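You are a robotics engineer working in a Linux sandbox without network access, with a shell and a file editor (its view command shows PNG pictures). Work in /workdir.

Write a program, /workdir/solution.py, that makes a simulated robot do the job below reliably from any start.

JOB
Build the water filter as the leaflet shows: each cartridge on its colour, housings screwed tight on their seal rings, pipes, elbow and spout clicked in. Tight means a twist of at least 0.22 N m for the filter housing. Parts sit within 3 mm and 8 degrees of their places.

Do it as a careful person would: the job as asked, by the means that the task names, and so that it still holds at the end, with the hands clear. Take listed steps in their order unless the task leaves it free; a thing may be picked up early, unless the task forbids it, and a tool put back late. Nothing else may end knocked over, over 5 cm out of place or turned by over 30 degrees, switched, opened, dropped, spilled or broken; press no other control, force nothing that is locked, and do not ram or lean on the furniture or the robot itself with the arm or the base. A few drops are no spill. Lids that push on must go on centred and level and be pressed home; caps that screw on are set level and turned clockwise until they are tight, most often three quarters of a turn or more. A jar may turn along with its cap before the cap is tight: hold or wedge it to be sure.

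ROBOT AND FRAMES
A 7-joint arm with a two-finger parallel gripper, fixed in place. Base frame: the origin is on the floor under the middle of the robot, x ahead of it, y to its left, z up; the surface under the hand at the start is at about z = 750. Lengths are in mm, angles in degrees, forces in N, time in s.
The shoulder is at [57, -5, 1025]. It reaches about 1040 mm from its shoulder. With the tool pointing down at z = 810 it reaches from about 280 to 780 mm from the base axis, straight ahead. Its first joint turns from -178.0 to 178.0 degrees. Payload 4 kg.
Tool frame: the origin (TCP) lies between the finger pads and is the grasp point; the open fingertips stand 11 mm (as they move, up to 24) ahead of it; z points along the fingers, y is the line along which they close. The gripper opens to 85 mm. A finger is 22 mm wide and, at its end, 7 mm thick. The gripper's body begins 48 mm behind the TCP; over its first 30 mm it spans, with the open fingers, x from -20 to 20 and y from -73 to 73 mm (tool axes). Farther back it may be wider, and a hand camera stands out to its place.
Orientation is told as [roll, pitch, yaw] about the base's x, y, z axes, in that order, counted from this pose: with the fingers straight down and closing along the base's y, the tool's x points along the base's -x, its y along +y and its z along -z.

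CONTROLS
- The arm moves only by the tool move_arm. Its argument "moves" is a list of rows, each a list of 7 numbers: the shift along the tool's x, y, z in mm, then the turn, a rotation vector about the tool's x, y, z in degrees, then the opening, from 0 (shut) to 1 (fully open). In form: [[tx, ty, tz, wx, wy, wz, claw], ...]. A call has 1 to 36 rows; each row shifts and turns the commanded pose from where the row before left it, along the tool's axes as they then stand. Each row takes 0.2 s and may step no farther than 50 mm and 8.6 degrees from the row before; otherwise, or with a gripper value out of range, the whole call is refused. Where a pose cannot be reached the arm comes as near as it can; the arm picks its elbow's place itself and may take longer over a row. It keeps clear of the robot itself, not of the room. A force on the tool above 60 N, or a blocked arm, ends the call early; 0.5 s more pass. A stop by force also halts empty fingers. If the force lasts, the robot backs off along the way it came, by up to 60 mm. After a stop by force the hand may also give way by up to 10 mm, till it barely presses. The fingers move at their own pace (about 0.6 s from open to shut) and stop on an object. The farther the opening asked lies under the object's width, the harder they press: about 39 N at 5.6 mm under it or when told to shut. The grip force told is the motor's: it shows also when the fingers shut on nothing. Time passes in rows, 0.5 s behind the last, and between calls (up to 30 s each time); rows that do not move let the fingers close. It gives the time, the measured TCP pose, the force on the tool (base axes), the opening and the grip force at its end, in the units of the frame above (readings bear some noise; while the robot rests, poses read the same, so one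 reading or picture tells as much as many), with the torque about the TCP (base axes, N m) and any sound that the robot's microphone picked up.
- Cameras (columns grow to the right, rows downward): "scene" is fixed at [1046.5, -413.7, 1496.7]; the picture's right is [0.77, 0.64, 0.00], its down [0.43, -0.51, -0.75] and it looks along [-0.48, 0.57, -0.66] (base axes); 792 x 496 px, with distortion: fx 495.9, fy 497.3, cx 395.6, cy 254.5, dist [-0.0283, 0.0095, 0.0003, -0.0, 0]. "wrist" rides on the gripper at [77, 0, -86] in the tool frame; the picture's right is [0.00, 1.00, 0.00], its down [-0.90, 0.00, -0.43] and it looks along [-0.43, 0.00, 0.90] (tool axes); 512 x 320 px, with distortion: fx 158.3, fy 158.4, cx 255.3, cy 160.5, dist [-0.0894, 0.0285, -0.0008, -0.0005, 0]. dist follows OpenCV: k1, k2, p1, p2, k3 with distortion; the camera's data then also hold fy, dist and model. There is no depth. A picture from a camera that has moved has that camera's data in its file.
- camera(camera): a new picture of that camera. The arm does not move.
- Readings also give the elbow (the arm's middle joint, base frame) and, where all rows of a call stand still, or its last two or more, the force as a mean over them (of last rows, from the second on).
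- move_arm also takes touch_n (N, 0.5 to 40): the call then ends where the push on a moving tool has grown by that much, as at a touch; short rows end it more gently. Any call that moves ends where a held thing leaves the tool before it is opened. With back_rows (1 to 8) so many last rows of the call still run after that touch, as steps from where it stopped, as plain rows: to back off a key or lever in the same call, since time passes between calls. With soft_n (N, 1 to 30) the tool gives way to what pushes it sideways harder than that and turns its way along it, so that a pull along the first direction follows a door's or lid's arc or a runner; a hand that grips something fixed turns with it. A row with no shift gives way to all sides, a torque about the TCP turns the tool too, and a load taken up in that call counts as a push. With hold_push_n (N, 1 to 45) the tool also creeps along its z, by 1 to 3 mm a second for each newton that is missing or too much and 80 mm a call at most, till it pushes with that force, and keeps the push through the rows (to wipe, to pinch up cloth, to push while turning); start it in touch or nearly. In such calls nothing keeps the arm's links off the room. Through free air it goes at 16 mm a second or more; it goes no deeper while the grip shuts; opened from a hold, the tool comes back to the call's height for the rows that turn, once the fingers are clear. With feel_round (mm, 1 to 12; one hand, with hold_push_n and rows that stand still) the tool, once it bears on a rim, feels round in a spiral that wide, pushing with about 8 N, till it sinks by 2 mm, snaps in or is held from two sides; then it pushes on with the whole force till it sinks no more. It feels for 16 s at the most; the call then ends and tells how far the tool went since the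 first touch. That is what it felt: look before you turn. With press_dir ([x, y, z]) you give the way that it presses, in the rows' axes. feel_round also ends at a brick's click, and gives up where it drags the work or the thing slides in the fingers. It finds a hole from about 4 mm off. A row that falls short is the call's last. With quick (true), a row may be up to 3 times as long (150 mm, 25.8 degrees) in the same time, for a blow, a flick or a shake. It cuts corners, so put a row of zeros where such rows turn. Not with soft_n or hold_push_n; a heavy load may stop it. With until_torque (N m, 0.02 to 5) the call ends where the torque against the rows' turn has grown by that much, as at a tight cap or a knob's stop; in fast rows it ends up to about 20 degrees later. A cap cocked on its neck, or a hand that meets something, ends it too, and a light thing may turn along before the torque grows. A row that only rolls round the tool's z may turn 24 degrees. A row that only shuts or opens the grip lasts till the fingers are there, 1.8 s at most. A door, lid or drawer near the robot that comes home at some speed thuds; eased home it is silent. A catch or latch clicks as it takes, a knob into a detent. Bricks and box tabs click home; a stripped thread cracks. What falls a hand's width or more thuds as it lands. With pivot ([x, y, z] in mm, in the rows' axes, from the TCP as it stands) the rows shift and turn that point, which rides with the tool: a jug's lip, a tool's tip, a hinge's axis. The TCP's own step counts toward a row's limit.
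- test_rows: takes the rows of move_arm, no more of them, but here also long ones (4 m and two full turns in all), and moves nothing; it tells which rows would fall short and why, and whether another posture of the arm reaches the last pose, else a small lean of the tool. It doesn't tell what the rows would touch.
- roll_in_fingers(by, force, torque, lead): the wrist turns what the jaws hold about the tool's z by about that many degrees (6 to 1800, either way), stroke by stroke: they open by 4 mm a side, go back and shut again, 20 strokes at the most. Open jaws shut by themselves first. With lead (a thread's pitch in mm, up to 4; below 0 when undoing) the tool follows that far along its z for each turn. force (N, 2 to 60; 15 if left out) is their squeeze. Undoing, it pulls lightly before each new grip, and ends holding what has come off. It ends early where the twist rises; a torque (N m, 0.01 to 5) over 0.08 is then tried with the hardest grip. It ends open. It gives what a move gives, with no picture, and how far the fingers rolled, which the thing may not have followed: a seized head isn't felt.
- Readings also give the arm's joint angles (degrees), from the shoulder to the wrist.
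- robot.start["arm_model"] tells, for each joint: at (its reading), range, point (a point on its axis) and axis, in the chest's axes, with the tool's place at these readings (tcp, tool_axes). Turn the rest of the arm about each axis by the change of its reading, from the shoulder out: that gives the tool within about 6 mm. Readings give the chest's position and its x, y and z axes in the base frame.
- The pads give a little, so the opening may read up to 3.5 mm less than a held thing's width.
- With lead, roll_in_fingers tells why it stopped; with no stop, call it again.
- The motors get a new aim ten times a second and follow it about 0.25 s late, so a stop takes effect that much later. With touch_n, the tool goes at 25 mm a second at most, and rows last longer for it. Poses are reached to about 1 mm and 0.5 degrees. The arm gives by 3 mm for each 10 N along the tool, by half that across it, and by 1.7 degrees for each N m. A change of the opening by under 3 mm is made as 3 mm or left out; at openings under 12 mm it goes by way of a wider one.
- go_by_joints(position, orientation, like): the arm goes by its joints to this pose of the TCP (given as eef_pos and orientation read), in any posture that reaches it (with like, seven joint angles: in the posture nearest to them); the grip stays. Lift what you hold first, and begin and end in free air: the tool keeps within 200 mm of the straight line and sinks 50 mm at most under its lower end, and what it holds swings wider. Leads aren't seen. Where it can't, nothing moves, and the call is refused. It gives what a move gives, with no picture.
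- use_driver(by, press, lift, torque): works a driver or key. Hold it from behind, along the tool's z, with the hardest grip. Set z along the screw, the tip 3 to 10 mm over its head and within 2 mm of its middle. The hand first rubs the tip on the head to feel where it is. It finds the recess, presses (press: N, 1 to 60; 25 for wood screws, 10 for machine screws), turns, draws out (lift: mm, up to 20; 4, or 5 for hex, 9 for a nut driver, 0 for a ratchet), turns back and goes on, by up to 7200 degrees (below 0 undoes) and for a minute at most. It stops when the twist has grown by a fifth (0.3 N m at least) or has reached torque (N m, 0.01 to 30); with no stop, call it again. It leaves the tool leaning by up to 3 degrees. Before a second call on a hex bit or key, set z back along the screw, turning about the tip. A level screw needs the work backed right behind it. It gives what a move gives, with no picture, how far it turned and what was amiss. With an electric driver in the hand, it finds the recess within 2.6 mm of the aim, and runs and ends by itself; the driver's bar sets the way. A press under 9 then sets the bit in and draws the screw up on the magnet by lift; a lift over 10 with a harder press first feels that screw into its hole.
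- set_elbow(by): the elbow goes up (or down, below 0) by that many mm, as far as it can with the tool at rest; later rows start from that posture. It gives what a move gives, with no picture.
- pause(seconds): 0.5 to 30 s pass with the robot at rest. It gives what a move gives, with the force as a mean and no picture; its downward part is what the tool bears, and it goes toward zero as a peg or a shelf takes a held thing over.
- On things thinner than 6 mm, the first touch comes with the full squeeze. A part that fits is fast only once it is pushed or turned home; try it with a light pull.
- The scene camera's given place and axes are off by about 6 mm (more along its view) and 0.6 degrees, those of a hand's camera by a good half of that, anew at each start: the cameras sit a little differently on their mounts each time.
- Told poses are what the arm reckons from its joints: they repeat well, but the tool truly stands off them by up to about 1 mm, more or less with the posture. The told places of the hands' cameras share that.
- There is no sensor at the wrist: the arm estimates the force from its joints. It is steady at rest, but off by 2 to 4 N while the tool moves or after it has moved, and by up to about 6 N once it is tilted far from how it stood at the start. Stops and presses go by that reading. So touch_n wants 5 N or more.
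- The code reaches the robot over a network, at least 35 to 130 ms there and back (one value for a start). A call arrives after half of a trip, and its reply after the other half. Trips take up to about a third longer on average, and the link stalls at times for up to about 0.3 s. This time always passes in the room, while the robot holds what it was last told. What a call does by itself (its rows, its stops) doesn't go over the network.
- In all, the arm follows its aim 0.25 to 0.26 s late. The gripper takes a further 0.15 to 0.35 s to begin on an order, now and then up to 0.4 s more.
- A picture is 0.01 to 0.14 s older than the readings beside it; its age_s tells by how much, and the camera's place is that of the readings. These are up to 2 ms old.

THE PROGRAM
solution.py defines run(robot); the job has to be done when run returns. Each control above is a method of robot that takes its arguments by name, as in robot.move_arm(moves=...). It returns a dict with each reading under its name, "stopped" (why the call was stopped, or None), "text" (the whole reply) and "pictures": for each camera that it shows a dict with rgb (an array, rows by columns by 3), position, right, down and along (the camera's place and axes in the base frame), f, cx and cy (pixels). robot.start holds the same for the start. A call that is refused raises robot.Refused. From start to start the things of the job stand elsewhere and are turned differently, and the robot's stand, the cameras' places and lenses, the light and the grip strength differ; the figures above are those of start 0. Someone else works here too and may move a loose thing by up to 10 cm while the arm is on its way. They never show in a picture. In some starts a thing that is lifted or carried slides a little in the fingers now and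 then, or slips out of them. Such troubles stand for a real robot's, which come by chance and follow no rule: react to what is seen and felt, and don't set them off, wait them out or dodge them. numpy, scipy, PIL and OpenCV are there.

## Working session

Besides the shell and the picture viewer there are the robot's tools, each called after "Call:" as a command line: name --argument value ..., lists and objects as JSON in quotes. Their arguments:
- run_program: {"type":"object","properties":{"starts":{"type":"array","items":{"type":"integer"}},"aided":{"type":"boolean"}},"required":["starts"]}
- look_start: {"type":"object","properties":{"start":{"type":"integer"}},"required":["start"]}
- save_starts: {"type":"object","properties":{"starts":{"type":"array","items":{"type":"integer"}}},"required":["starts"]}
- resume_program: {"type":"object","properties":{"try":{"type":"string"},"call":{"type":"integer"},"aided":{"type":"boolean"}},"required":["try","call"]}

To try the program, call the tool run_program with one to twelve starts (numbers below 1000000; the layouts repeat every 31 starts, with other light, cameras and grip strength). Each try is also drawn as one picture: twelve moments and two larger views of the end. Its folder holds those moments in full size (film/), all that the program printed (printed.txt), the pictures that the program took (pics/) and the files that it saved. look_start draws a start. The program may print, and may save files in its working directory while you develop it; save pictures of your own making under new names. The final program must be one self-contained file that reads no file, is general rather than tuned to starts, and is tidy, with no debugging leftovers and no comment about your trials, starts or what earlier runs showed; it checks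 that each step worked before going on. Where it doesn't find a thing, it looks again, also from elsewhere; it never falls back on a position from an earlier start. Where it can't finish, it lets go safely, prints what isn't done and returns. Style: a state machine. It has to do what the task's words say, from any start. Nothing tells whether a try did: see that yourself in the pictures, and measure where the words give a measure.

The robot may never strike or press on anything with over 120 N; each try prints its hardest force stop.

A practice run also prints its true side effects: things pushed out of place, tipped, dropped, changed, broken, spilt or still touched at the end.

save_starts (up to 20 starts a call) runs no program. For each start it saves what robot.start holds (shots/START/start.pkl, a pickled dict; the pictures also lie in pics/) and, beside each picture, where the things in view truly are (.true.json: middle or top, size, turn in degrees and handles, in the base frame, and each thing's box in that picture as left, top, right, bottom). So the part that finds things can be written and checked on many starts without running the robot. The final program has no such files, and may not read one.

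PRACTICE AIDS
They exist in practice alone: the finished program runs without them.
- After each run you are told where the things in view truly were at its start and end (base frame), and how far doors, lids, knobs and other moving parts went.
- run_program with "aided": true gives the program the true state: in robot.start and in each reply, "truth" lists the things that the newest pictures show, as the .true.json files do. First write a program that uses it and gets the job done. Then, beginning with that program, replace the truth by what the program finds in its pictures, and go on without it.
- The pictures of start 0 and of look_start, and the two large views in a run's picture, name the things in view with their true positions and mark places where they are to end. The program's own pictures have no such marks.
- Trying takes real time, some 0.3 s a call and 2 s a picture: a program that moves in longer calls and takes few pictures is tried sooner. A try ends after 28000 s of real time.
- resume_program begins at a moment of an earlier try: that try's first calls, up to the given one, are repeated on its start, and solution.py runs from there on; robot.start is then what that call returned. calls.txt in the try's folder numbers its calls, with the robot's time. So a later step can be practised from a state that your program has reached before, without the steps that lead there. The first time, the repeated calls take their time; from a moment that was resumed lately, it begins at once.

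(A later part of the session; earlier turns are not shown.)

```bash
cd /workdir && cat src/i_plan.py src/j_move.py
```

```text
# ---------------------------------------------------------------------------------------------- planning

SAFE_Z = TRAY_Z + 145  # the hand and its load travel above this height, and so above every loose part
STAND_OFF = 45.0       # the hand comes at a grasp along its fingers from this far
HORIZON = 20.0         # gaps wider than this count as free
REGRASP = 3.0          # the cost of putting a part down and taking one anew
DETOUR = 16.0          # the cost taken for the rest of a way that is not worked out yet

Load = namedtuple('Load', 'shape pose width')  # pose: the part in the tool frame
Place = namedtuple('Place', 'pose rise seat', defaults=[20.0, False])  # rise: how far the way up from it must be free
Hold = namedtuple('Hold', 'cost twin')
Route = namedtuple('Route', 'cost place')
Stroke = namedtuple('Stroke', 'cost grasp tools')
Transfer = namedtuple('Transfer', 'cost thing grasp twin place')
NO_HOLD, NO_ROUTE, NO_TRANSFER = Hold(np.inf, None), Route(np.inf, None), Transfer(np.inf, None, None, None, None)


class Room:
    """The free space round the hand and its load."""

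    def __init__(self, scene, kinematics, *without):
        self.scene, self.kinematics = scene, kinematics
        self.points = scene.obstacles(*without)

    def hand_gap(self, tool, width):
        """How much room the hand has to spare; negative if it is too near to something."""
        boxes = hand_boxes(width)
        corners = apply(tool, box_corners(boxes))
        gaps = (corners[..., 2] - self.scene.floor(corners)).min(1)
        if (gaps > BOX_MARGINS).all():
            near = apply(inverse(tool), self.points[self.points[:, 2] > corners[..., 2].min() - HORIZON])
            near = near[((near > boxes[:, 0].min(0) - HORIZON) & (near < boxes[:, 1].max(0) + HORIZON)).all(1)]
            gaps = np.minimum(gaps, box_distance(boxes, near))
        return min((gaps - BOX_MARGINS).min(), HORIZON)

    def part_gap(self, shape, T):
        near = self.points[np.linalg.norm(self.points - apply(T, shape.middle), axis=1) < shape.reach + HORIZON]
        return min(shape.distance(apply(inverse(T), near)).min(), HORIZON) if len(near) else HORIZON

    def above(self, tool, width, load=None, extra=0.0):
        """The pose raised to the travelling height, and drawn in if it is then out of reach."""
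        points = box_corners(hand_boxes(width)).reshape(-1, 3)
        if load:
            points = np.vstack([points, apply(load.pose, load.shape.skin[::5])])
        return self.kinematics.within_reach(raised(tool, max(0.0, SAFE_Z - apply(tool, points)[:, 2].min()) + extra))

    def overhead(self, tool, width, load=None):
        """The same, but raised further where something tall is near."""
        for extra in range(0, 240, 15):
            high = self.above(tool, width, load, extra)
            if self.hand_gap(high, width) > 10 and not (load and self.part_gap(load.shape, high @ load.pose) < 8):
                return high
        raise Trouble('there is no free way')

    def access(self, tool, grasp, rise):
        """The cost of taking or leaving a part with the tool there: open along the fingers, and upward with the part."""
        gap = self.hand_gap(tool, grasp.opening)
        if gap < 0:
            return np.inf
        back, lifted = backed(tool, STAND_OFF), raised(tool, rise)
        high_back, high = self.above(back, grasp.opening), self.above(lifted, grasp.width)
        if self.kinematics.solve(high_back, back, tool, lifted, high) is None:
            return np.inf
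        for T in straight(tool, back, 23) + straight(back, high_back) + straight(tool, lifted, 35) + straight(lifted, high):
            gap = min(gap, self.hand_gap(T, grasp.opening))
            if gap < 0:
                return np.inf
        return 1.5 * float(ramp(gap, 4, 0))

    def hold(self, kind, place, grasp, twins=None):
        """The cheapest of the twin ways to hold a part at a place by a grasp; one that swivels fits its seat any way round."""
        options, twins = [], [(twin, 0.0) for twin in twins or kind.twins]
        if place.seat and kind.swivels:
            twins += [(turn(Z, yaw), REGRASP + abs(yaw) / 120) for yaw in range(-165, 181, 15) if yaw]
        for twin, extra in twins:
            tool = place.pose @ twin @ grasp.pose
            stretch = self.kinematics.stretch(np.array([tool, raised(tool, place.rise)])).max()
            lean = angle_between(tool[:3, 2], -Z)
            joints = self.kinematics.solve(tool) if lean < 70 and stretch < self.kinematics.span else None
            if joints is not None:
                strain = ramp(stretch, self.kinematics.span - 25, self.kinematics.span) + abs(joints[0, 2]) / 60
                options.append(Hold(extra + (lean / 45) ** 2 + 0.7 * (joints[0, 6] / 160) ** 2 + strain, twin))
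        best = NO_HOLD
        for cost, twin in sorted(options, key=lambda option: option.cost):
            if cost < best.cost:
                cost += self.access(place.pose @ twin @ grasp.pose, grasp, place.rise)
                best = Hold(cost, twin) if cost < best.cost else best
        return best

    def free_spots(self, kind, count, away_from=None):
        """The roomiest places, well apart, where a part can be put down."""
        spots = self.scene.ground
        spots = spots[(np.abs(np.hypot(*spots[:, :2].T) - 540) < 180)]
        if away_from is not None:
            spots = spots[np.linalg.norm(spots[:, :2] - away_from[:2], axis=1) > 190]
        tall = self.points[self.points[:, 2] > TRAY_Z + 12]
        room = np.minimum(KDTree(tall[:, :2]).query(spots[:, :2])[0], 140)
        flat = KDTree(self.points[:, :2]).query(spots[:, :2])[0]
        room = np.where(flat > min(kind.shape.reach + 6, 45), room + 0.2 * np.minimum(flat, 80), 0)
        chosen = []
        while len(chosen) < count and room.size and room.max() > 50:
            chosen.append(spots[room.argmax()])
            room[np.linalg.norm(spots - chosen[-1], axis=1) < 90] = 0
        return chosen

    def parking_places(self, kind, T, count, away_from=None):
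        """Places to put down a part that is now turned like T: each as it will come to rest, and as it is held now."""
        rest = kind.nearest_rest(T)
        as_held = rest.orientation @ aligning(T[2, :3], rest.orientation[2, :3])
        pairs = []
        for spot, yaw in product(self.free_spots(kind, count, away_from), np.arange(0, rest.period, 45)):
            poses = [shift(*spot[:2], 0) @ turn(Z, yaw) @ resting(kind.shape, orientation, spot[2] + drop)
                     for orientation, drop in ((rest.orientation, 0), (as_held, 2))]
            if self.part_gap(kind.shape, poses[0]) > 4:
                pairs.append([Place(each) for each in poses])
        return pairs


class Planner:
    """Chooses the next transfer that brings a part nearer to its goal: directly, by way of a new grasp, or after
    another part has been moved out of the way."""

    def __init__(self, scene, kinematics):
        self.scene, self.kinematics = scene, kinematics
        self.failed = []  # (kind, grasp) of picks that went wrong

    def room(self, *without):
        return Room(self.scene, self.kinematics, *without)

    def doubt(self, kind, grasp):
        return 2.5 * sum(kind is other and np.abs(untwist(inverse(bad.pose) @ grasp.pose)).max() < 8 for other, bad in self.failed)

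    @staticmethod
    def lift(kind):
        """How far a part goes straight up to come free of what it stands in."""
        return 40.0 if kind is SPOUTS else 20.0

    def starts(self, thing, grasps, *without):
        """How each grasp can take the part where it is."""
        room, place = self.room(thing, *without), Place(thing.pose, self.lift(thing.kind))
        return [room.hold(thing.kind, place, grasp) for grasp in grasps]

    def ease(self, thing):
        return min(hold.cost + grasp.cost for grasp, hold in zip(thing.kind.grasps, self.starts(thing, thing.kind.grasps)))

    def cheapest(self, thing, grasps, starts, routes):
        options = [Transfer(hold.cost + grasp.cost + route.cost + self.doubt(thing.kind, grasp), thing, grasp, hold.twin, route.place)
                   for grasp, hold, route in zip(grasps, starts, routes) if np.isfinite(hold.cost + route.cost)]
        return min(options, key=lambda transfer: transfer.cost, default=NO_TRANSFER)

    @staticmethod
    def route(room, kind, place, grasp, onward=0.0):
        cost, twin = room.hold(kind, place, grasp)
        return NO_ROUTE if twin is None else Route(cost + onward, place._replace(pose=place.pose @ twin))

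    def by_way_of(self, room, kind, grasps, routes, stops, usable, limit=np.inf):
        """The routes, bettered for the usable grasps by leaving the part at a stop and taking it anew.

        A stop lists the place where the part comes to rest, then any others at which it may be let go for that.
        """
        better = list(routes)
        takers = sorted(zip(kind.grasps, routes), key=lambda pair: pair[0].cost + pair[1].cost)
        for stop in stops:
            onward = limit
            for grasp, route in takers:
                if grasp.cost + route.cost < onward:
                    onward = min(onward, room.hold(kind, stop[0], grasp).cost + grasp.cost + route.cost)
            for i, (k, place) in product(usable, enumerate(stop)):
                if onward + REGRASP + k < better[i].cost:
                    better[i] = min(better[i], self.route(room, kind, place, grasps[i], onward + REGRASP + k), key=lambda r: r.cost)
        return better

    def aside(self, thing, away_from):
        """The transfer that takes a part to a free spot."""
        room, grasps = self.room(thing), thing.kind.grasps_for(thing.pose, PLAIN)
        starts = self.starts(thing, grasps)
        usable = [i for i, hold in enumerate(starts) if hold.twin is not None]
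        stops = room.parking_places(thing.kind, thing.pose, 2, away_from)
        routes = self.by_way_of(room, thing.kind, grasps, [NO_ROUTE] * len(grasps), stops, usable, 0.0)
        return self.cheapest(thing, grasps, starts, routes)

    def plan(self, thing, goal, skews=PLAIN):
        kind, room, grasps = thing.kind, self.room(thing), thing.kind.grasps_for(thing.pose, skews)
        for other, height in product(self.scene.things, np.linspace(0, goal.rise, 3)):
            if other is not thing and not other.mounted and kind.shape.distance(apply(inverse(raised(goal.pose, height)), other.skin)).min() < 1:
                return self.aside(other, goal.pose[:3, 3])
        starts = self.starts(thing, grasps)
        routes = [self.route(room, kind, goal, grasp) for grasp in kind.grasps] + [NO_ROUTE] * (len(grasps) - len(kind.grasps))
        best = self.cheapest(thing, grasps, starts, routes)
        if best.cost > (REGRASP + 2) * (2 if kind.swivels else 1):
            usable = [i for i, hold in enumerate(starts) if hold.twin is not None]
            parked = self.by_way_of(room, kind, grasps, routes, room.parking_places(kind, thing.pose, 3), usable, DETOUR)
            best = self.cheapest(thing, grasps, starts, parked)
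        best = self.after_clearing(thing, grasps, routes, best)
        return self.plan(thing, goal, SKEWED) if best is NO_TRANSFER and skews is PLAIN else best

    def push(self, thing, home, twins):
        """The best way to press a part home, and the tool's pose once it is there."""
        room = self.room(thing)
        options = [(room.hold(thing.kind, Place(home), push, twins), push) for push in thing.kind.pushes]
        hold, push = min(options, key=lambda option: option[0].cost)
        if hold.twin is None:
            raise Trouble(f'the {thing.kind.name} cannot be pressed')
        return push, home @ hold.twin @ push.pose

    def swivel(self, thing, angle):
        """The grasp, and the tool's poses, that turn a seated part by as much of an angle as one stroke can."""
        room, best = self.room(thing), Stroke(np.inf, None, None)
        for grasp, whole in product(thing.kind.grasps_for(thing.pose, SKEWED), (angle, angle - 360 * np.sign(angle))):
            cost = grasp.cost + abs(whole) / 120
            if cost < best.cost:
                cost += room.hold(thing.kind, Place(thing.pose, 0.0), grasp).cost
            if cost < best.cost:
                tools = [thing.pose @ turn(Z, part) @ grasp.pose for part in np.linspace(0, whole, 2 + int(abs(whole) / 6))]
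                free = list(takewhile(lambda T: self.kinematics.solve(tools[0], T) is not None and room.hand_gap(T, grasp.width) > 0, tools))
                while len(free) > 1 and np.isinf(room.access(free[-1], grasp, 0.0)):
                    free.pop()
                left = abs(whole) * (len(tools) - len(free)) / (len(tools) - 1)
                cost += (left > 0) * (REGRASP + left / 15)
                best = Stroke(cost, grasp, free) if len(free) > 1 and cost < best.cost else best
        if best.grasp is None:
            raise Trouble(f'the {thing.kind.name} cannot be turned')
        return best

    def after_clearing(self, thing, grasps, routes, best):
        """The first move of a cheaper plan that takes neighbours out of the way, if there is one."""
        near = sorted((other for other in self.scene.things if other is not thing and not other.mounted),
                      key=lambda other: np.linalg.norm(other.middle[:2] - thing.middle[:2]))[:4]
        routes = [route._replace(cost=min(route.cost, DETOUR)) for route in routes]
        ideal = self.cheapest(thing, grasps, self.starts(thing, grasps, *near), routes).cost if best.cost > REGRASP else np.inf
        for group in (group for size in (1, 2, 3) for group in combinations(near, size)):
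            if ideal + REGRASP * len(group) < best.cost:
                cost = self.cheapest(thing, grasps, self.starts(thing, grasps, *group), routes).cost + REGRASP * (len(group) - 1)
                if cost + REGRASP < best.cost:
                    clearing = min((self.aside(other, thing.middle) for other in group), key=lambda transfer: transfer.cost)
                    best = min(best, clearing._replace(cost=cost + clearing.cost), key=lambda transfer: transfer.cost)
        return best


# ---------------------------------------------------------------------------------------------- moving about


class Mover:
    """Takes the hand, and the part that it holds, from place to place and looks at things."""

    def __init__(self, arm, eye, scene):
        self.arm, self.eye, self.scene = arm, eye, scene
        self.carried = self.load = None

    def room(self):
        return Room(self.scene, self.arm.kinematics, self.carried)

    def holds(self):
        return self.load is not None and self.arm.width > max(2.5, self.load.width - 6)

    def require(self, arrived):
        if self.load and not self.holds():
            raise Trouble(f'the {self.carried.kind.name} slipped out of the fingers')
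        if not arrived:
            raise Trouble(f'a move ended early: {self.arm.stopped or "out of reach"}')

    def travel(self, target):
        """Rise, swing over at the travelling height and come down to the target."""
        arm, room = self.arm, self.room()
        step = 25.0 if self.load else 40.0
        high, end = (room.overhead(T, arm.width, self.load) for T in (arm.tool, target))
        solved = arm.kinematics.solve(end)
        if solved is None:
            raise Trouble('the place is out of reach')
        if np.linalg.norm(high[:3, 3] - arm.tool[:3, 3]) > 3:
            self.require(arm.move(high, step) or np.linalg.norm(arm.force) < 15)
        count = int(max(np.abs(solved[0] - arm.joints).max() / 6.5, np.linalg.norm(end[:3, 3] - arm.tool[:3, 3]) / step)) + 1
        shares = np.linspace(0, 1, count + 1)[:, None]
        path = arm.kinematics.forward(arm.joints + shares * (solved[0] - arm.joints))
        offset = untwist(inverse(path[0]) @ arm.tool)
        path = [room.overhead(T @ twist(offset * (1 - share)), arm.width, self.load) for T, share in zip(path[1:-1], shares[1:])]
        if not arm.follow(path + [end]):
            self.require(np.linalg.norm(arm.force) < 15)
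            self.require(arm.move(room.overhead(raised(arm.tool, 50), arm.width, self.load), step) or np.linalg.norm(arm.force) < 15)
            self.require(arm.go_by_joints(room.overhead(raised(end, 50), arm.width, self.load), solved[0]))
            self.require(arm.move(end, step))
        if end[2, 3] > target[2, 3] + 0.5:
            self.require(arm.move(target, 15, touch_n=15))
        self.require(True)

    def viewpoint(self, point, height, aside=0.0, azimuth=0.0, leans=(0, 15, 30, 45)):
        """A tool pose whose camera looks down on a point, from a little to its side; as near to that as the arm can."""
        kinematics, radial, room = self.arm.kinematics, bearing(point), self.room()
        for outward, share in product((0, 60, 120), (1, 0.75, 0.5, 0)):
            facing, tools = radial + share * azimuth, []
            for lean in leans:
                tool = pointing((0, 0, 0), facing, lean)
                camera = point + height * (Z - np.tan(np.radians(lean - 8)) * heading(facing))
                camera += aside * heading(radial + 90) + outward * heading(radial)
                tools.append(shift(camera - (tool @ self.eye.mount)[:3, 3]) @ tool)
            for tool in sorted(tools, key=lambda T: max(kinematics.stretch(T), kinematics.span - 10)):
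                tool = room.overhead(tool, self.arm.width, self.load)
                if kinematics.solve(tool) is not None:
                    return tool
        raise Trouble('the place cannot be looked at')

    def look_at(self, point, height=240.0, **options):
        self.travel(self.viewpoint(point, height, **options))
        return self.eye.look()

    def close_on(self, thing, grasp, tool):
        """Come at a part along the fingers and close them on it."""
        arm = self.arm
        self.require(arm.move(backed(tool, 14)) and arm.move(tool, 7, rest=1, touch_n=9))
        arm.set_opening(0)
        arm.follow([arm.aim], rest=1)
        if not -4.5 < arm.width - grasp.width < 4:
            closed = arm.width
            arm.set_opening(grasp.opening)
            raise Trouble(f'the fingers closed to {closed:.0f} mm, not on the {thing.kind.name}')
        held = inverse(arm.tool) @ thing.pose
        self.carried, self.load = thing, Load(thing.kind.shape, shift(0, -(held @ grasp.pose)[1, 3], 0) @ held, arm.width)

    def let_go(self):
        """Open the fingers as far as there is room, and draw them back."""
        arm, room, thing = self.arm, self.room(), self.carried
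        skin = apply(self.load.pose, self.load.shape.skin)
        way = [arm.tool, *straight(arm.tool, backed(arm.tool, STAND_OFF), 15)]

        def clear(width):
            own = min(box_distance(finger_boxes(width), skin + [0, 0, back]).min() for back in range(0, int(STAND_OFF), 6))
            return min(own - 2, *(room.hand_gap(T, width) for T in way), 3.0)

        thing.pose = arm.tool @ self.load.pose
        self.carried = self.load = None
        arm.set_opening(max((min(arm.width + play, FULL_WIDTH) for play in (20, 15, 10)), key=clear))
        self.require(arm.move(backed(arm.tool, STAND_OFF), 12))
```

```bash
cd /workdir && sed -n 1,290p src/k_machine.py
```

```text
# ---------------------------------------------------------------------------------------------- the job

LIGHT_PUSH, HELD_PUSH, FIRM_PUSH = 9.0, 24.0, 36.0
TIGHT, TIGHT_ENOUGH = 0.4, 0.3  # N m; the twist that a housing is screwed to, and the least that counts
PITCH, STROKE_STEP = 3.0, 7.5
CAP_WIDTH, CAP_GRIP = 33.8, 114.0  # the height of the fingertips on the cap leaves the housing's dome free
MOST_TROUBLES, MOST_TRANSFERS = 8, 14

# Heights of a part's foot over the base's: where it ends, where the hand takes it, where it counts as entered and where
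# it meets its seat; and its free way above.
Seating = namedtuple('Seating', 'home release entered rim rise')
PLUGGED = Seating(38.3, 38.3, 45.0, SOCKET_TOP, 27.0)
SLIPPED_ON = Seating(DECK, NECK_TOP - 1.5, NECK_TOP + 3, NECK_TOP + 1, 20.0)
LOWERED_IN = Seating(DECK, DECK, DECK + 7, NECK_TOP, 35.0)
SCREWED_ON = Seating(40.5, 49.6, 51.0, NECK_TOP, 98.0)
Step = namedtuple('Step', 'kind at seating')

RETRY_OFFSETS = ((0, 0), (2.2, 0), (-2.2, 0), (0, 2), (0, -2), (4.5, 0), (-4.5, 0))  # along and across the line of sight

# The slack of a part's pose in the fingers, and the slides (along x, along z, about y) from which it is sought.
HELD, FALLEN, SLID = (0.8, 0.4, 0.8, 1.2, 2.0, 1.2), (0.4, 0.4, 4, 0.3, 0.3, 0.3), (6, 1, 6, 5, 15, 5)
SLIDES = ((0, 0, 0), (5, 0, 0), (-5, 0, 0), (0, 5, 0), (0, 10, 0), (0, 0, 12), (0, 0, -12), (0, 0, 25), (0, 0, -25))


class State(Enum):
    FIND_KIT = auto()
    SURVEY = auto()
    NEXT_STEP = auto()
    LOCATE = auto()
    PLAN = auto()
    PICK = auto()
    CARRY = auto()
    SEAT = auto()
    SET_DOWN = auto()
    CHECK = auto()
    PRESS = auto()
    SWIVEL = auto()
    SCREW = auto()
    INSPECT = auto()
    RECOVER = auto()
    GIVE_UP = auto()
    END = auto()


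class Builder:
    """The state machine: each state is the method of its name and returns the next state."""

    def __init__(self, robot):
        self.robot = robot
        self.arm, self.scene = Arm(robot), Scene()
        self.eye = Eye(self.arm)
        self.mover = Mover(self.arm, self.eye, self.scene)
        self.planner = Planner(self.scene, self.arm.kinematics)
        self.steps, self.done = None, []  # the steps that are left, and (step, part) for those that are done
        self.part = self.transfer = self.origin = self.grip = None
        self.views = []
        self.troubles = self.transfers = self.inspections = 0
        self.pressed = False

    def run(self):
        state = State.FIND_KIT
        while state is not State.END:
            try:
                state = getattr(self, state.name.lower())()
            except (Trouble, self.robot.Refused) as trouble:
                print(f'{state.name}: {trouble}')
                self.troubles += 1
                state = State.END if state is State.GIVE_UP else State.GIVE_UP if self.troubles > MOST_TROUBLES else State.RECOVER

    @property
    def step(self):
        return self.steps[0]

    def seat_pose(self, step, height):
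        return self.scene.base @ shift(*step.at, height)

    def offset(self, step, T):
        """How far a part's pose is from its place: a shift and a rotation vector."""
        home = self.seat_pose(step, step.seating.home)
        return min((untwist(inverse(home) @ T @ twin) for twin in step.kind.twins), key=lambda miss: np.linalg.norm(miss[3:]))

    def entered(self, step, T):
        """Whether a part with this pose stands in its seat, home or not."""
        miss, lean = self.offset(step, T), angle_between(T[:3, 2], Z)
        if step.kind is RINGS:
            return np.hypot(*miss[:2]) < 4 and lean < 25 and miss[2] + DECK < NECK_TOP + 4
        return np.hypot(*miss[:2]) < 4 and lean < 12 and miss[2] + step.seating.home < step.seating.entered + 3.5

    def count_attempt(self, weight=1):
        self.transfers += weight
        if self.transfers > MOST_TRANSFERS:
            self.troubles = MOST_TROUBLES
            raise Trouble(f'the {self.step.kind.name} has been tried too often')

    # ------------------------------------------------------------------ finding things

    def find_kit(self):
        """Find the base, set the hand camera right by it, and read the order of the cartridges off its necks."""
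        arm, scene, mover = self.arm, self.scene, self.mover
        overview = View(self.robot.camera(camera='scene')['pictures']['scene'], [])
        fit = scene.locate_base([overview], (450, 0), 750)
        radial = bearing(fit.pose[:3, 3] if fit.support > LIKELY else arm.tool[:3, 3])
        high = pointing(430 * heading(radial) + 1100 * Z, radial)
        mover.require(arm.go_by_joints(high, arm.kinematics.solve(high)[0]))
        views = [self.eye.look()]
        if fit.support < LIKELY or self.troubles:
            for side in (-50, 50, 0):
                mover.travel(turn(Z, side) @ high)
                views.append(self.eye.look())
            fit = scene.locate_base(views, (450, 0), 750)
        scene.base = fit.pose
        scene.locate_surroundings(views + [overview])
        deck = apply(scene.base, (0, 0, DECK))
        self.views = [mover.look_at(deck, 225, azimuth=azimuth, leans=leans)
                      for azimuth, leans in ((115, [0]), (0, [0]), (0, [35, 25, 15]), (-110, [0]), (-110, [-20]))]
        scene.base = scene.locate_base(self.views, deck, 120).pose
        self.views += self.sweep()
        scene.base = self.eye.calibrate(self.views, scene.base)
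        if scene.refit_base(self.views[:5]).support < SURE:
            raise Trouble('the base is not found')
        scene.locate_surroundings(self.views)
        scene.map_ground(self.views)
        self.steps = ([Step(PIPES, at, PLUGGED) for at in PIPE_SEATS] + [Step(ELBOWS, INLET, PLUGGED)]
                      + [Step(RINGS, at, SLIPPED_ON) for at in NECKS]
                      + [Step(kind, at, LOWERED_IN) for kind, at in zip(scene.neck_colours(self.views[:5]), NECKS)]
                      + [Step(HOUSINGS, at, SCREWED_ON) for at in NECKS] + [Step(SPOUTS, OUTLET, PLUGGED)])
        self.find_parts()
        return State.NEXT_STEP

    def sweep(self, xs=(-340, -170, 0, 170, 340), ys=(-80, 90), height=300):
        """Views of the tray from a grid of places above it."""
        places = [(x, y, 0) for k, x in enumerate(xs) for y in ys[::(-1) ** k]]
        return [self.mover.look_at(apply(self.scene.tray, place), height) for place in places]

    def find_parts(self):
        """Find the parts that are not yet mounted, from further places if need be; one may already stand in its seat."""
        scene, self.part = self.scene, None
        known = [thing for thing in scene.things if not thing.mounted and not scene.over_base(thing.middle)]
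        fits = [scene.measure(thing, self.views) for thing in known]
        scene.things = ([thing for thing in scene.things if thing.mounted]
                        + [Thing(thing.kind, fit.pose) for thing, fit in zip(known, fits) if fit.proof > LIKELY])
        if self.transfers and scene.missing(self.step.kind):
            step = self.step
            fit = max((self.seen_at_seat(step, Thing(step.kind, self.seat_pose(step, DECK) @ turn(Z, yaw)), self.views)
                       for yaw in range(0, 360 if step.kind.swivels else 1, 45)), key=lambda each: each.support)
            if fit.support > LIKELY:
                scene.things.append(Thing(step.kind, fit.pose))
        scene.find_missing(self.views, scene.tray[:3, 3], 600, leanings=(False,))
        if any(scene.missing(kind) for kind in KINDS):
            self.views += self.sweep((480, 255, 85, -85, -255, -480), (-150, 0, 200), 250)
            scene.find_missing(self.views, scene.tray[:3, 3], 600)

    def survey(self):
        """Find the base and the loose parts anew; look from further places if one is missing."""
        scene = self.scene
        self.arm.set_opening(FULL_WIDTH)
        self.views = self.sweep()
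        fit = scene.refit_base(self.views)
        if fit.support < LIKELY:
            fit = max(fit, scene.locate_base(self.views, scene.tray[:3, 3], 500), key=lambda each: each.support)
        scene.move_base(fit.pose)
        self.find_parts()
        if self.steps and not scene.loose(self.step.kind):
            self.troubles += 2
            raise Trouble(f'no {self.step.kind.name} is found')
        return State.NEXT_STEP

    def next_step(self):
        if not self.steps:
            return State.INSPECT
        loose = self.scene.loose(self.step.kind)
        if not loose:
            return State.SURVEY
        home = self.seat_pose(self.step, 0)[:2, 3]
        at_seat = [thing for thing in loose if np.linalg.norm(thing.pose[:2, 3] - home) < 25]
        self.part = min(at_seat or loose, key=self.planner.ease)
        return State.CHECK if self.entered(self.step, self.part.pose) else State.LOCATE

    def locate(self):
        """Measure the step's part closely, and see whether the parts round it are still where they were."""
        scene, part = self.scene, self.part
        self.arm.set_opening(FULL_WIDTH)
        centre = part.middle
        self.views = [self.mover.look_at(np.r_[centre[:2], TRAY_Z], aside=aside, height=250) for aside in (80, -80)]
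        lost = []
        for thing in [thing for thing in scene.things if not thing.mounted and np.linalg.norm(thing.middle - centre) < 260]:
            fit = scene.measure(thing, self.views)
            if fit.support > LIKELY:
                thing.pose = fit.pose
            elif thing is part or (fit.support < 0.25 and fit.sought > 40):
                lost.append(thing)
        scene.things = [thing for thing in scene.things if thing not in lost]
        for thing in lost:
            scene.find_missing(self.views, thing.middle, 170, [thing.kind])
        if any(scene.missing(thing.kind) for thing in lost):
            raise Trouble(f'a {lost[0].kind.name} is no longer where it was')
        return State.NEXT_STEP if part in lost else State.PLAN

    # ------------------------------------------------------------------ moving a part

    def plan(self):
        self.count_attempt()
        seating = self.step.seating
        self.transfer = self.planner.plan(self.part, Place(self.seat_pose(self.step, seating.release), seating.rise, True))
        if self.transfer is NO_TRANSFER:
            raise Trouble(f'the {self.step.kind.name} cannot be taken')
        return State.PICK

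    def pick(self):
        """Look once more from just before the part, then take it and lift it."""
        arm, scene, mover = self.arm, self.scene, self.mover
        _, thing, grasp, twin, _ = self.transfer
        arm.set_opening(grasp.opening)
        planned = thing.pose @ twin @ grasp.pose
        mover.travel(backed(planned, STAND_OFF))
        view = self.eye.look()
        fit = scene.measure(thing, self.views + [view], square=False)
        near = scene.refit(Thing(thing.kind, fit.pose), [view], (0.7, 0.7, 0.5, 1, 1, 1), (3, 2), thing)
        if near.support < 0.33 and near.sought > 15:
            self.troubles += 1
            return State.LOCATE
        thing.pose = fit.pose @ twin
        tool = thing.pose @ grasp.pose
        if self.planner.room(thing).hand_gap(tool, grasp.opening) < -1:
            self.views.append(view)
            return State.PLAN
        try:
            mover.close_on(thing, grasp, tool)
            self.origin = Place(thing.pose)
            mover.require(arm.rise(self.planner.lift(thing.kind), step=8))
        except Trouble:
            self.planner.failed.append((thing.kind, grasp))
            raise
        self.grip, self.pressed, arm.sounds = mover.load.pose, False, ''
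        return State.CARRY

    def examine_load(self, certainty=0.8):
        """Measure how the part sits in the fingers; a change is believed if the picture supports it that well."""
        mover, view = self.mover, self.eye.look()
        mover.require(True)
        shape, guess = mover.load.shape, view.tool @ self.grip
        pads = view.tool @ shift(0, 0, fingertip(self.arm.width) - 6)
        fit = fit_pose(shape, guess, [view], HELD, (4, 3, 2, 2), pads)
        believed = fit.support > certainty and np.linalg.norm(fit.pose[:3, 3] - guess[:3, 3]) < 3.5 / certainty ** 2
        if fit.support < 0.8 or not believed:
            fallen = [fit_pose(shape, raised(guess, -drop), [view], FALLEN, (4, 3, 2, 2)) for drop in (6, 12, 18, 26)]
            turned = [fit_pose(shape, guess, [view], SLID, frame=pads, nudge=np.array([x, 0, z, 0, tilt, 0])) for x, z, tilt in SLIDES]
            slid = max(fallen + turned, key=lambda each: each.support)
            if slid.support > max(fit.support + 0.15, certainty):
                fit, self.grip, believed = slid, inverse(view.tool) @ slid.pose, True
        if believed:
            mover.load = mover.load._replace(pose=inverse(view.tool) @ fit.pose)
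        mover.carried.pose = view.tool @ mover.load.pose
        return view

    def goal_tool(self):
        return self.transfer.place.pose @ inverse(self.mover.load.pose)

    def align(self, height, offset=(0, 0)):
        """Look at the part and the base together, and bring the part over its seat at a height above its goal."""
        scene, place = self.scene, self.transfer.place
        fit = scene.refit_base([self.examine_load()])
        if fit.support < 0.22 and fit.sought > 25:
            raise Trouble('the base is no longer where it was')
        if fit.support > LIKELY:
            self.transfer = self.transfer._replace(place=place._replace(pose=fit.pose @ inverse(scene.base) @ place.pose))
            scene.move_base(fit.pose)
        self.check_room()
        sight = bearing(place.pose[:3, 3] - (self.arm.tool @ self.eye.mount)[:3, 3])
        goal = self.goal_tool()
        spare = 0.5 * heading(bearing(place.pose[:3, 3] - goal[:3, 3])) * (self.step.kind is RINGS)  # a held ring sags inward
        self.mover.require(self.arm.move(shift(apply(turn(Z, sight), (*offset, height)) + spare) @ goal, 7, rest=1, touch_n=9))

    def check_room(self):
        if self.mover.room().hand_gap(self.goal_tool(), self.arm.width) < -2.5:
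            raise Trouble('the part sits too badly in the fingers')

    def carry(self):
        place = self.transfer.place
        self.examine_load(0.55)
        self.grip = self.mover.load.pose
        self.check_room()
        self.mover.travel(raised(self.goal_tool(), place.rise))
        return State.SEAT if place.seat else State.SET_DOWN

    def set_down(self):
        """Lower the part until it touches, and let it go."""
        arm, mover = self.arm, self.mover
        self.examine_load(0.65)
        goal = self.goal_tool()
```

```bash
cd /workdir && sed -n 291,530p src/k_machine.py
```

```text
        mover.require(arm.move(raised(goal, 8), touch_n=8))
        free = arm.settle()
        arm.sink(goal, free, 3.5, -8)
        arm.unload(free)
        mover.require(True)
        thing = mover.carried
        mover.let_go()
        thing.pose = thing.kind.lying(thing.pose, self.scene.floor(thing.middle))
        return State.LOCATE

    # ------------------------------------------------------------------ seating a part

    def seat(self):
        """Bring the part into its seat and let it go; where it does not go in, try again a little to the side."""
        arm, mover, seating = self.arm, self.mover, self.step.seating
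        rim = seating.rim - seating.release
        if seating is SCREWED_ON:
            self.align(seating.rise - 4)
            mover.require(arm.move(raised(self.goal_tool(), rim + 15), 10, touch_n=9))
        self.align(rim + 9)
        for offset in RETRY_OFFSETS:
            self.align(rim + 3.5, offset)
            goal, free = self.goal_tool(), arm.settle()
            seated = self.lower_in(goal, free)
            arm.unload(free)
            mover.require(True)
            if seated:
                mover.let_go()
                return State.CHECK
            mover.require(arm.move(raised(arm.tool, goal[2, 3] + rim + 9 - arm.tool[2, 3]), 5))
        raise Trouble(f'the {self.step.kind.name} does not go into its seat')

    def lower_in(self, goal, free):
        """Lower the part, rocking it under a light push where it binds, until it rests in its seat or clicks in."""
        arm, seating = self.arm, self.step.seating
        push, entered = LIGHT_PUSH if seating is PLUGGED else LIGHT_PUSH / 2, seating.entered - seating.release
        for radius in (1.2, 1.8):
            if not arm.sink(goal, free, push, entered):
                self.mover.require(True)
                arm.rock((arm.tool @ self.mover.load.pose)[:3, 3], radius)
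        if not arm.sink(goal, free, push, entered):
            return False
        if arm.sink(goal, free, 4.5, 1.5 if seating is PLUGGED else -5) and 'snap' not in arm.sounds and arm.force[2] - free[2] < 4:
            return False  # nothing resists: the part has gone past its seat
        if seating is PLUGGED and 'snap' not in arm.sounds:
            arm.sink(goal, free, HELD_PUSH, -3)
        return True

    def seen_at_seat(self, step, part, views):
        """The best fit of a part that stands upright in its seat, at any of the heights that it can have there."""
        seating, yaw = step.seating, self.offset(step, part.pose)[5] if step.kind.swivels else 0.0
        heights = np.arange(seating.home, seating.rim + 2, 4.5)
        slack = (1.0, 1.0, 2, 8, 8, 1) if step.kind is RINGS else (0.5, 0.5, 2, 1, 1, 10 if step.kind.swivels else 1)
        fits = [self.scene.refit(Thing(step.kind, self.seat_pose(step, height) @ turn(Z, yaw + more)), views, slack, (4, 3, 2, 2), part)
                for height in heights for more in ((0, -15, 15) if step.kind.swivels else (0,))]
        return max(fits, key=lambda fit: fit.support)

    def look_at_seat(self, step, first=()):
        views = list(first) + [self.mover.look_at(self.seat_pose(step, DECK)[:3, 3], 225, aside=aside) for aside in (90, -90)[len(first):]]
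        fit = self.scene.refit_base(views)
        if fit.support > LIKELY:
            self.scene.move_base(fit.pose)
        return views

    def check(self):
        """See that the part is in its seat, and what it still needs."""
        step, part, arm = self.step, self.part, self.arm
        here = [self.eye.look()] if np.linalg.norm(arm.tool[:3, 3] - part.middle) < 160 else []
        self.views = self.look_at_seat(step, here)
        fit = self.seen_at_seat(step, part, self.views)
        part.pose, miss = fit.pose, self.offset(step, fit.pose)
        if fit.support < 0.35 or not self.entered(step, fit.pose):
            raise Trouble(f'the {step.kind.name} is not in its seat')
        if step.seating is SCREWED_ON:
            return State.SCREW
        if step.seating is SLIPPED_ON and (miss[2] > 4.5 or np.hypot(*miss[3:5]) > 10):
            return State.PRESS
        if step.seating is PLUGGED and 'snap' not in arm.sounds and not (self.pressed and miss[2] < 2.2):
            return State.PRESS
        if step.kind.swivels and abs(miss[5]) > 3:
            return State.SWIVEL
        return self.step_done()

    def step_done(self):
        self.part.pose, self.part.mounted = self.seat_pose(self.step, self.step.seating.home), True
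        self.done.append((self.steps.pop(0), self.part))
        self.troubles = self.transfers = 0
        self.planner.failed.clear()
        self.arm.sounds = ''
        return State.NEXT_STEP

    def upright_at_home(self):
        yaw = self.offset(self.step, self.part.pose)[5] if self.step.kind.swivels else 0.0
        return self.seat_pose(self.step, self.step.seating.home) @ turn(Z, yaw)

    def press(self):
        """Push a plug home with the fingertips, or a ring down its neck on the side where it hangs."""
        arm, mover, plug = self.arm, self.mover, self.step.seating is PLUGGED
        self.count_attempt(3 if plug else 2)
        home, twins = self.upright_at_home(), self.part.kind.twins
        if not plug:
            high_side = bearing(-self.part.pose[:3, 2]) - bearing(home[:3, 0])
            twins = [turn(Z, high_side + more) for more in (0, 12, -12)]
        push, goal = self.planner.push(self.part, home, twins)
        above = raised(goal, 10 if plug else 20)
        arm.set_opening(push.opening)
        mover.travel(backed(above, STAND_OFF))
        mover.require(arm.move(above, 12, touch_n=9))
        arm.set_opening(push.width)
        free = arm.settle()
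        arm.move(goal, 4, touch_n=7)
        arm.sink(goal, free, FIRM_PUSH if plug else LIGHT_PUSH, -6)
        self.pressed = arm.force[2] - free[2] > FIRM_PUSH
        arm.unload(free)
        arm.set_opening(push.opening)
        mover.require(arm.rise(5) and arm.move(backed(arm.tool, STAND_OFF), 15))
        return State.CHECK

    def swivel(self):
        """Turn the part in its socket to point the way that the leaflet shows."""
        arm, mover, part = self.arm, self.mover, self.part
        self.count_attempt(2)
        part.pose = self.upright_at_home()
        _, grasp, tools = self.planner.swivel(part, -self.offset(self.step, part.pose)[5])
        arm.set_opening(grasp.opening)
        mover.travel(backed(tools[0], STAND_OFF))
        mover.close_on(part, grasp, tools[0])
        arm.follow(tools[1:], rest=1, touch_n=15)
        mover.let_go()
        return State.CHECK

    def stroke(self):
        """Tool poses on the cap of the tight housing, in steps of a clockwise stroke; the tool leans if it has to."""
        room, centre = self.planner.room(self.part), self.seat_pose(self.step, SCREWED_ON.home + CAP_GRIP)[:3, 3]

        def free(T):
            return room.hand_gap(T, CAP_WIDTH + 12) > 0 and self.arm.kinematics.solve(T, raised(T, 20)) is not None

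        for lean in (0, 8, 15, 22, 30):
            grip = shift(0, 0, 11 * np.sin(np.radians(lean))) @ backed(pointing((0, 0, 0), 0, lean), fingertip(CAP_WIDTH))
            left, right = (list(takewhile(free, [shift(centre) @ turn(Z, bearing(centre) + side * angle) @ grip
                                                 for angle in np.arange(0, 128, STROKE_STEP)])) for side in (1, -1))
            if len(left) + len(right) > 16:
                return left[::-1] + right[1:]
        raise Trouble('the housing cannot be reached')

    def tighten(self):
        """Wind the arm up against the cap in small steps with the hardest grip; tells whether the cap takes the twist."""
        arm = self.arm
        free = arm.torque[2]
        arm.set_opening(0)
        for _ in range(12):
            if arm.torque[2] - free < TIGHT:
                arm.move(about(self.part.pose[:3, 3], turn(Z, -0.4)) @ arm.aim, rest=2)
        held = arm.torque[2]
        arm.set_opening(CAP_WIDTH + 12)
        return held - arm.torque[2] > TIGHT_ENOUGH

    def screw(self):
        """Turn the housing clockwise, stroke by stroke and following its thread down, until it takes the twist."""
        arm, mover, step = self.arm, self.mover, self.step
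        self.count_attempt(3)
        arc, height, tight = self.stroke(), max(self.offset(step, self.part.pose)[2], 0.0), False
        quick = angle_between(arc[0][:3, 2], -Z) < 1
        pace = 3 if quick else 1
        arc, descent = arc[::pace], PITCH * STROKE_STEP * pace / 360
        arm.set_opening(CAP_WIDTH + 12)
        mover.travel(raised(arc[0], height + 20))
        arm.settle()
        mover.require(arm.move(raised(arc[0], height), 7, touch_n=9))
        for _ in range(3 + 200 // (pace * len(arc))):
            arm.set_opening(CAP_WIDTH - 2.8)  # a grip that slips before the thread can suffer
            if arm.width < CAP_WIDTH - 1.8 or arm.width > CAP_WIDTH + 3.5:
                arm.set_opening(CAP_WIDTH + 12)
                raise Trouble('the fingers did not close on the cap')
            heights = np.maximum(height - descent * np.arange(len(arc)), 0)
            stopped = not arm.follow([raised(T, h) for T, h in zip(arc, heights)][1:], until_torque=TIGHT, quick=quick)
            arm.set_opening(CAP_WIDTH + 12)
            reached = int(np.argmin([np.linalg.norm(untwist(inverse(T) @ arm.tool)[3:]) for T in arc]))
            height = heights[reached]
            tight = (stopped or height == 0) and self.tighten()
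            if tight:
                break
            mover.require(arm.follow([raised(T, height) for T in arc[reached::-1]], quick=quick))
        mover.require(arm.rise(35, step=12))
        fit = self.seen_at_seat(step, self.part, self.look_at_seat(step))
        self.part.pose = fit.pose
        if fit.support < 0.35:
            raise Trouble('the housing is not on its neck')
        return self.step_done() if tight and self.offset(step, fit.pose)[2] < 2.8 else State.SCREW

    # ------------------------------------------------------------------ ending

    def inspect(self):
        """See that the parts that show are still as they should be, and take the hand clear."""
        self.arm.set_opening(FULL_WIDTH)
        for at in (INLET, OUTLET):
            step, part = next((step, part) for step, part in self.done if step.at == at)
            fit = self.seen_at_seat(step, part, self.look_at_seat(step))
            miss = self.offset(step, fit.pose)
            if fit.support < 0.35 or abs(miss[5]) > 5 or miss[2] > 3:
                self.inspections += 1
                self.done.remove((step, part))
                self.steps.append(step)
                self.part, part.pose, part.mounted, self.pressed = part, fit.pose, False, False
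                return State.CHECK if self.inspections < 4 else State.GIVE_UP
        self.mover.travel(self.mover.viewpoint(self.scene.base[:3, 3], 380))
        print('The water filter is built.')
        return State.END

    def recover(self):
        """Put down what the hand holds, get clear of the parts and look at everything anew."""
        arm, mover = self.arm, self.mover
        if mover.holds():
            arm.rise(25, step=8)
            self.transfer = self.transfer._replace(place=self.origin)
            mover.travel(raised(self.goal_tool(), self.origin.rise))
            self.set_down()
        else:
            mover.carried = mover.load = None
            arm.move(backed(arm.tool, 25), 10)
        return State.FIND_KIT if self.steps is None else State.SURVEY

    def give_up(self):
        names = ['everything'] if self.steps is None else [step.kind.name for step in self.steps] or ['the last inspection']
        print('Not done: ' + ', '.join(names))
        self.recover()
        self.mover.travel(self.mover.room().overhead(self.arm.tool, self.arm.width))
        return State.END


def run(robot):
    Builder(robot).run()
```

```bash
cd /workdir && cat src/e_hand.py src/f_arm.py
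```

```text
# ---------------------------------------------------------------------------------------------- the hand

FULL_WIDTH = 85.0


def fingertip(width):
    """How far the fingertips stand ahead of the TCP: the fingers swing forward as they close."""
    return 11 + 0.95 * (np.sqrt(57.15 ** 2 - (width / 2 - 4.9) ** 2) - 43.04)


def finger_boxes(width):
    """Boxes (lowest corner, highest corner) round both fingers in the tool frame; the pads come first."""
    half, tip = width / 2, fingertip(width)
    boxes = []
    for x, inner, outer, back, front in (
            (11, half, half + 7.5, tip - 20, tip),
            (11, half, half + 12, tip - 38, tip - 20),
            (14, half + 2, half + 22, tip - 46, tip - 34),
            (20, half + 2, half + 32, tip - 60, tip - 42),
            (20, min(half + 2, 0.5 * half + 6), max(half + 32, 58 + 0.3 * half), -95, tip - 60)):
        boxes += [((-x, inner, back), (x, outer, front)), ((-x, -outer, back), (x, -inner, front))]
    return np.array(boxes)


BODY_BOXES = np.array([
    ((-22, -38, -100), (22, 38, -60)),       # palm
    ((-40, -42, -150), (40, 42, -96)),       # gripper housing
    ((-47, -47, -340), (47, 47, -140)),      # wrist
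    ((60, -22, -122), (100, 22, -78)),       # hand camera
    ((30, -15, -140), (80, 15, -102)),       # its bracket
    ((30, -48, -200), (90, 48, -143)),       # sensor head on the wrist
    ((-60, -26, -140), (-30, 26, -88)),      # block opposite the camera
], float)


def hand_boxes(width):
    return np.vstack([finger_boxes(width), BODY_BOXES])


BOX_MARGINS = np.repeat([1.0, 2.0, 3.0, 4.0, 5.0, 8.0], [2, 2, 2, 2, 2, len(BODY_BOXES)])


def box_corners(boxes):
    picks = np.array([[i, j, k] for i in (0, 1) for j in (0, 1) for k in (0, 1)])
    return boxes[:, picks, np.arange(3)]


def box_distance(boxes, points):
    """The distance from each box to the nearest of the points; negative if one is inside."""
    if not len(points):
        return np.full(len(boxes), np.inf)
    gap = np.maximum(boxes[:, None, 0] - points, points - boxes[:, None, 1])
    return (np.linalg.norm(np.maximum(gap, 0), axis=2) + np.minimum(gap.max(2), 0)).min(1)


def mask_hand(view, tool, width):
    """Mark the pixels that the hand covers."""
    view.free[:] = 1
    for corners in box_corners(np.vstack([finger_boxes(width), BODY_BOXES[:1]])):
        points = np.vstack([(corners[:, None] * (1 - k) + corners * k).reshape(-1, 3) for k in (0, 0.25, 0.5)])
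        outline = cv2.convexHull(np.int32(view.project(apply(tool, points)) * 8))
        cv2.fillConvexPoly(view.free, outline, 0, shift=3)
    view.free = cv2.erode(view.free, np.ones((3, 3), np.uint8))


# ---------------------------------------------------------------------------------------------- the arm

POINTING_DOWN = np.diag([-1.0, 1.0, -1.0])
ROWS_PER_CALL = 36
SWIVELS = np.array([0, 15, -15, 30, -30, 45, -45, 60, -60])


class Trouble(Exception):
    """A step did not go as planned; the state machine decides what to do next."""


def spin(axis, angles):
    """Rotation matrices about one coordinate axis."""
    angles = np.radians(np.atleast_1d(angles))
    i, j = (axis + 1) % 3, (axis + 2) % 3
    out = np.zeros((len(angles), 3, 3))
    out[:, axis, axis] = 1
    out[:, i, i] = out[:, j, j] = np.cos(angles)
    out[:, j, i], out[:, i, j] = np.sin(angles), -np.sin(angles)
    return out


class Kinematics:
    """The arm as a ball-jointed shoulder, an elbow and a ball-jointed wrist; good to about 2 degrees."""

    def __init__(self, start):
        model = start['arm_model']
        points = np.array(model['point'])
        self.shoulder = np.array(start['chest position']) + [*points[0, :2], points[1, 2]]
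        self.upper, self.fore, self.hand = np.linalg.norm(np.diff([*points[1::2], model['tcp']], axis=0), axis=1)
        self.low, self.high = np.array(model['range']).T
        self.span = self.upper + self.fore - 8

    def stretch(self, T):
        """How far the wrist is from the shoulder."""
        return np.linalg.norm(T[..., :3, 3] - self.hand * T[..., :3, 2] - self.shoulder, axis=-1)

    def within_reach(self, T):
        """The pose, drawn in level toward the robot as far as the arm's length and its wrist's range demand."""
        wrist = T[:3, 3] - self.hand * T[:3, 2] - self.shoulder
        allowed = np.sqrt(max((self.span - 5) ** 2 - wrist[2] ** 2, 0))
        inward = -heading(bearing(wrist))
        drawn = [shift((max(0.0, np.hypot(*wrist[:2]) - allowed) + more) * inward) @ T for more in range(0, 180, 30)]
        return next((each for each in drawn if self.postures(each)[1].any()), drawn[0])

    def postures(self, T):
        """Joint angles for a pose, one row for each swivel of the elbow; and which rows are within range."""
        distance = self.stretch(T)
        if not 250 < distance < self.span:
            return np.zeros((len(SWIVELS), 7)), np.zeros(len(SWIVELS), bool)
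        wrist = T[:3, 3] - self.hand * T[:3, 2] - self.shoulder
        line = wrist / distance
        up = unit(Z - line * line[2])
        along = (self.upper ** 2 - self.fore ** 2 + distance ** 2) / (2 * distance)
        swivel = np.radians(SWIVELS)[:, None]
        elbow = along * line + np.sqrt(self.upper ** 2 - along ** 2) * (np.cos(swivel) * up + np.sin(swivel) * np.cross(line, up))
        frame, joints = np.tile(np.eye(3), (len(SWIVELS), 1, 1)), []
        for link, sense in ((elbow / self.upper, 1), ((wrist - elbow) / self.fore, -1), (T[:3, 2] + 0 * elbow, -1)):
            local = np.einsum('nji,nj->ni', frame, link)
            swing, bend = np.degrees(np.arctan2(local[:, 1], local[:, 0])), np.degrees(np.arccos(np.clip(local[:, 2], -1, 1)))
            joints += [sense * swing, bend]
            frame = frame @ spin(2, swing) @ spin(1, bend)
        local = T[:3, 0] @ frame
        joints = np.c_[np.transpose(joints), wrap(180 - np.degrees(np.arctan2(local[:, 1], local[:, 0])))]
        margin = np.array([10, 4, 25, 4, 25, 4, 15])
        return joints, ((joints > self.low + margin) & (joints < self.high - margin)).all(1) & (joints[:, 5] > 15)

    def solve(self, *poses):
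        """Joint angles for poses that follow each other without the wrist turning over; None if there are none."""
        solved = [self.postures(T) for T in poses]
        joints, good = np.array([s[0] for s in solved]), np.array([s[1] for s in solved]).all(0)
        good &= (np.abs(np.diff(joints, axis=0)) < 120).all((0, 2))
        return joints[:, good.argmax()] if good.any() else None

    def forward(self, joints):
        """The tool's poses for rows of joint angles."""
        q = np.atleast_2d(joints).T
        upper = spin(2, q[0]) @ spin(1, q[1])
        fore = upper @ spin(2, -q[2]) @ spin(1, q[3])
        out = np.tile(np.eye(4), (q.shape[1], 1, 1))
        out[:, :3, :3] = fore @ spin(2, -q[4]) @ spin(1, q[5]) @ spin(2, 180 - q[6])
        out[:, :3, 3] = self.shoulder + self.upper * upper[..., 2] + self.fore * fore[..., 2] + self.hand * out[:, :3, 2]
        return out


def straight(start, end, step=40.0, angle=7.5):
    """Evenly spaced poses after `start` up to `end`."""
    change = untwist(inverse(start) @ end)
    count = int(max(1, np.ceil(np.linalg.norm(change[:3]) / step), np.ceil(np.linalg.norm(change[3:]) / angle)))
    return [start @ twist(change * k / count) for k in range(1, count + 1)]


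def pointing(position, azimuth, lean=0.0):
    """The tool pointing down with its camera toward a bearing, and with its fingers leaning that way."""
    return shift(position) @ turn(Z, azimuth + 180) @ pose(POINTING_DOWN) @ turn(Y, lean)


def raised(T, height):
    return shift(0, 0, height) @ T


def backed(T, distance):
    return T @ shift(0, 0, -distance)


class Arm:
    """Moves the tool through poses and keeps the latest readings.

    `tool` is the measured pose and `aim` the commanded one. At rest in free air the aim is set to the measured pose,
    so that the next move makes up for the arm's standing error.
    """

    GIVE = np.array([0.12, 0.12, 0.5])  # mm by which to yield for each newton on the tool

    def __init__(self, robot):
        self.robot = robot
        self.kinematics = Kinematics(robot.start)
        self.sounds, self.opening = '', FULL_WIDTH
        self.read(robot.start)

    def read(self, reply, aim=None):
        rotation = Rotation.from_euler('xyz', reply['orientation'], degrees=True).as_matrix()
        self.tool = pose(rotation @ POINTING_DOWN, reply['eef_pos'])
        self.joints = np.array(reply['joint angles'], float)
        self.force = np.array(reply.get('mean force', reply['wrist_force']), float)
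        self.torque = np.array(reply['wrist_torque'], float)
        self.width, self.stopped = reply['grip_width'], reply['stopped']
        self.aim = self.tool if aim is None or self.stopped else aim
        self.sounds += str(reply.get('heard', ''))

    def follow(self, poses, rest=0, **options):
        """Pass through the poses and stand still for some rows; tells whether the tool got there unhindered."""
        angle = 25.0 if options.get('quick') else 8.4
        poses = [T for a, b in zip([self.aim, *poses], poses) for T in straight(a, b, 48, angle)] + poses[-1:] * rest
        while poses:
            chunk, poses = poses[:ROWS_PER_CALL], poses[ROWS_PER_CALL:]
            rows = [[*untwist(inverse(a) @ b).tolist(), self.opening / FULL_WIDTH] for a, b in zip([self.aim, *chunk], chunk)]
            self.read(self.robot.move_arm(moves=rows, **options), chunk[-1])
            miss = untwist(inverse(chunk[-1]) @ self.tool)
            if self.stopped or np.linalg.norm(miss[:3]) > 10 or np.linalg.norm(miss[3:]) > 4:
                self.aim = self.aim if np.linalg.norm(self.force) > 10 else self.tool
                return False
        return True

    def move(self, target, step=40.0, rest=0, **options):
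        arrived = self.follow(straight(self.aim, target, step), rest, **options)
        brushed = self.opening > 0 and 'left the tool' in (self.stopped or '')
        return self.follow(straight(self.aim, target, step), rest, **options) if brushed else arrived

    def rise(self, height, **options):
        return self.move(raised(self.aim, height), **options)

    def set_opening(self, width):
        self.opening = float(np.clip(width, 0, FULL_WIDTH))
        self.follow([self.aim])

    def settle(self):
        """Come to rest in free air; returns the force that is read there."""
        self.read(self.robot.pause(seconds=0.5))
        return self.force

    def unload(self, free):
        """Yield until the tool hardly presses."""
        for _ in range(4):
            if self.force[2] - free[2] < 3:
                return
            self.move(shift(self.GIVE * (self.force - free - Z)) @ self.aim, 4, rest=2)

    def sink(self, goal, free, firmest, until):
        """Go down in short steps, yielding sideways, until the tool is so far above the goal or pushes that hard."""
        heard = len(self.sounds)
        for _ in range(24):
            load = self.force - free
            if self.tool[2, 3] - goal[2, 3] < until or load[2] > firmest or 'snap' in self.sounds[heard:]:
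                break
            self.move(shift(*self.GIVE[:2] * load[:2] * (load[2] > 2.5), -3) @ self.aim, rest=2)
        return self.tool[2, 3] - goal[2, 3] < until

    def rock(self, pivot, radius):
        """Circle round and twist a little, to ease what the tool holds into an opening."""
        circle = [about(pivot, shift(radius * heading(angle)) @ turn(Z, 1.5 * heading(2 * angle)[1])) for angle in range(0, 721, 60)]
        self.follow([T @ self.aim for T in circle] + [self.aim], rest=2)

    def go_by_joints(self, target, joints):
        angles = Rotation.from_matrix(target[:3, :3] @ POINTING_DOWN).as_euler('xyz', degrees=True)
        try:
            self.read(self.robot.go_by_joints(position=target[:3, 3].tolist(), orientation=angles.tolist(), like=joints.tolist()))
        except self.robot.Refused:
            return False
        return not self.stopped


class Eye:
    """The hand camera, with the correction of its mount."""

    def __init__(self, arm):
        self.arm = arm
        self.whites = []
        self.told_mount = inverse(arm.tool) @ View(arm.robot.start['pictures']['wrist'], self.whites).told
        self.correction = np.eye(4)

    @property
    def mount(self):
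        return self.told_mount @ self.correction

    def look(self):
        self.arm.settle()
        view = View(self.arm.robot.camera(camera='wrist')['pictures']['wrist'], self.whites)
        view.width = self.arm.width
        self.place(view)
        return view

    def place(self, view):
        view.pose, view.tool = view.told @ self.correction, view.told @ inverse(self.told_mount)
        mask_hand(view, view.tool, view.width)

    def calibrate(self, views, base):
        """Find the mount's correction and the base's pose together, from views of the base from several sides."""
        slack = np.r_[20, 20, 0.4, 0.1, 0.1, 5, 5, 5, 8, 0.6, 0.6, 0.6, np.tile([0.3] * 3 + [0.04] * 3, len(views))]
        state = np.zeros(len(slack))

        def cameras(state):
            return [view.told @ twist(state[6:12]) @ twist(own) for view, own in zip(views, state[12:].reshape(-1, 6))]

        for reach in (9, 7, 5, 4, 3, 2, 2):
            for view, camera in zip(views, cameras(state)):
                view.pose = camera
            found = [find_edges(view, BASE, base @ twist(state), reach) for view in views]

            def errors(state):
                return np.concatenate([softened(edge_errors(edges, base @ twist(state), camera), reach / 4) * np.sqrt(edges.weights) * 2
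                                       for edges, camera in zip(found, cameras(state))] + [state / slack])

            state = least_squares(errors, state, max_nfev=5, x_scale=slack).x
        self.correction = twist(state[6:12])
        for view in views:
            self.place(view)
        return base @ twist(state)
```

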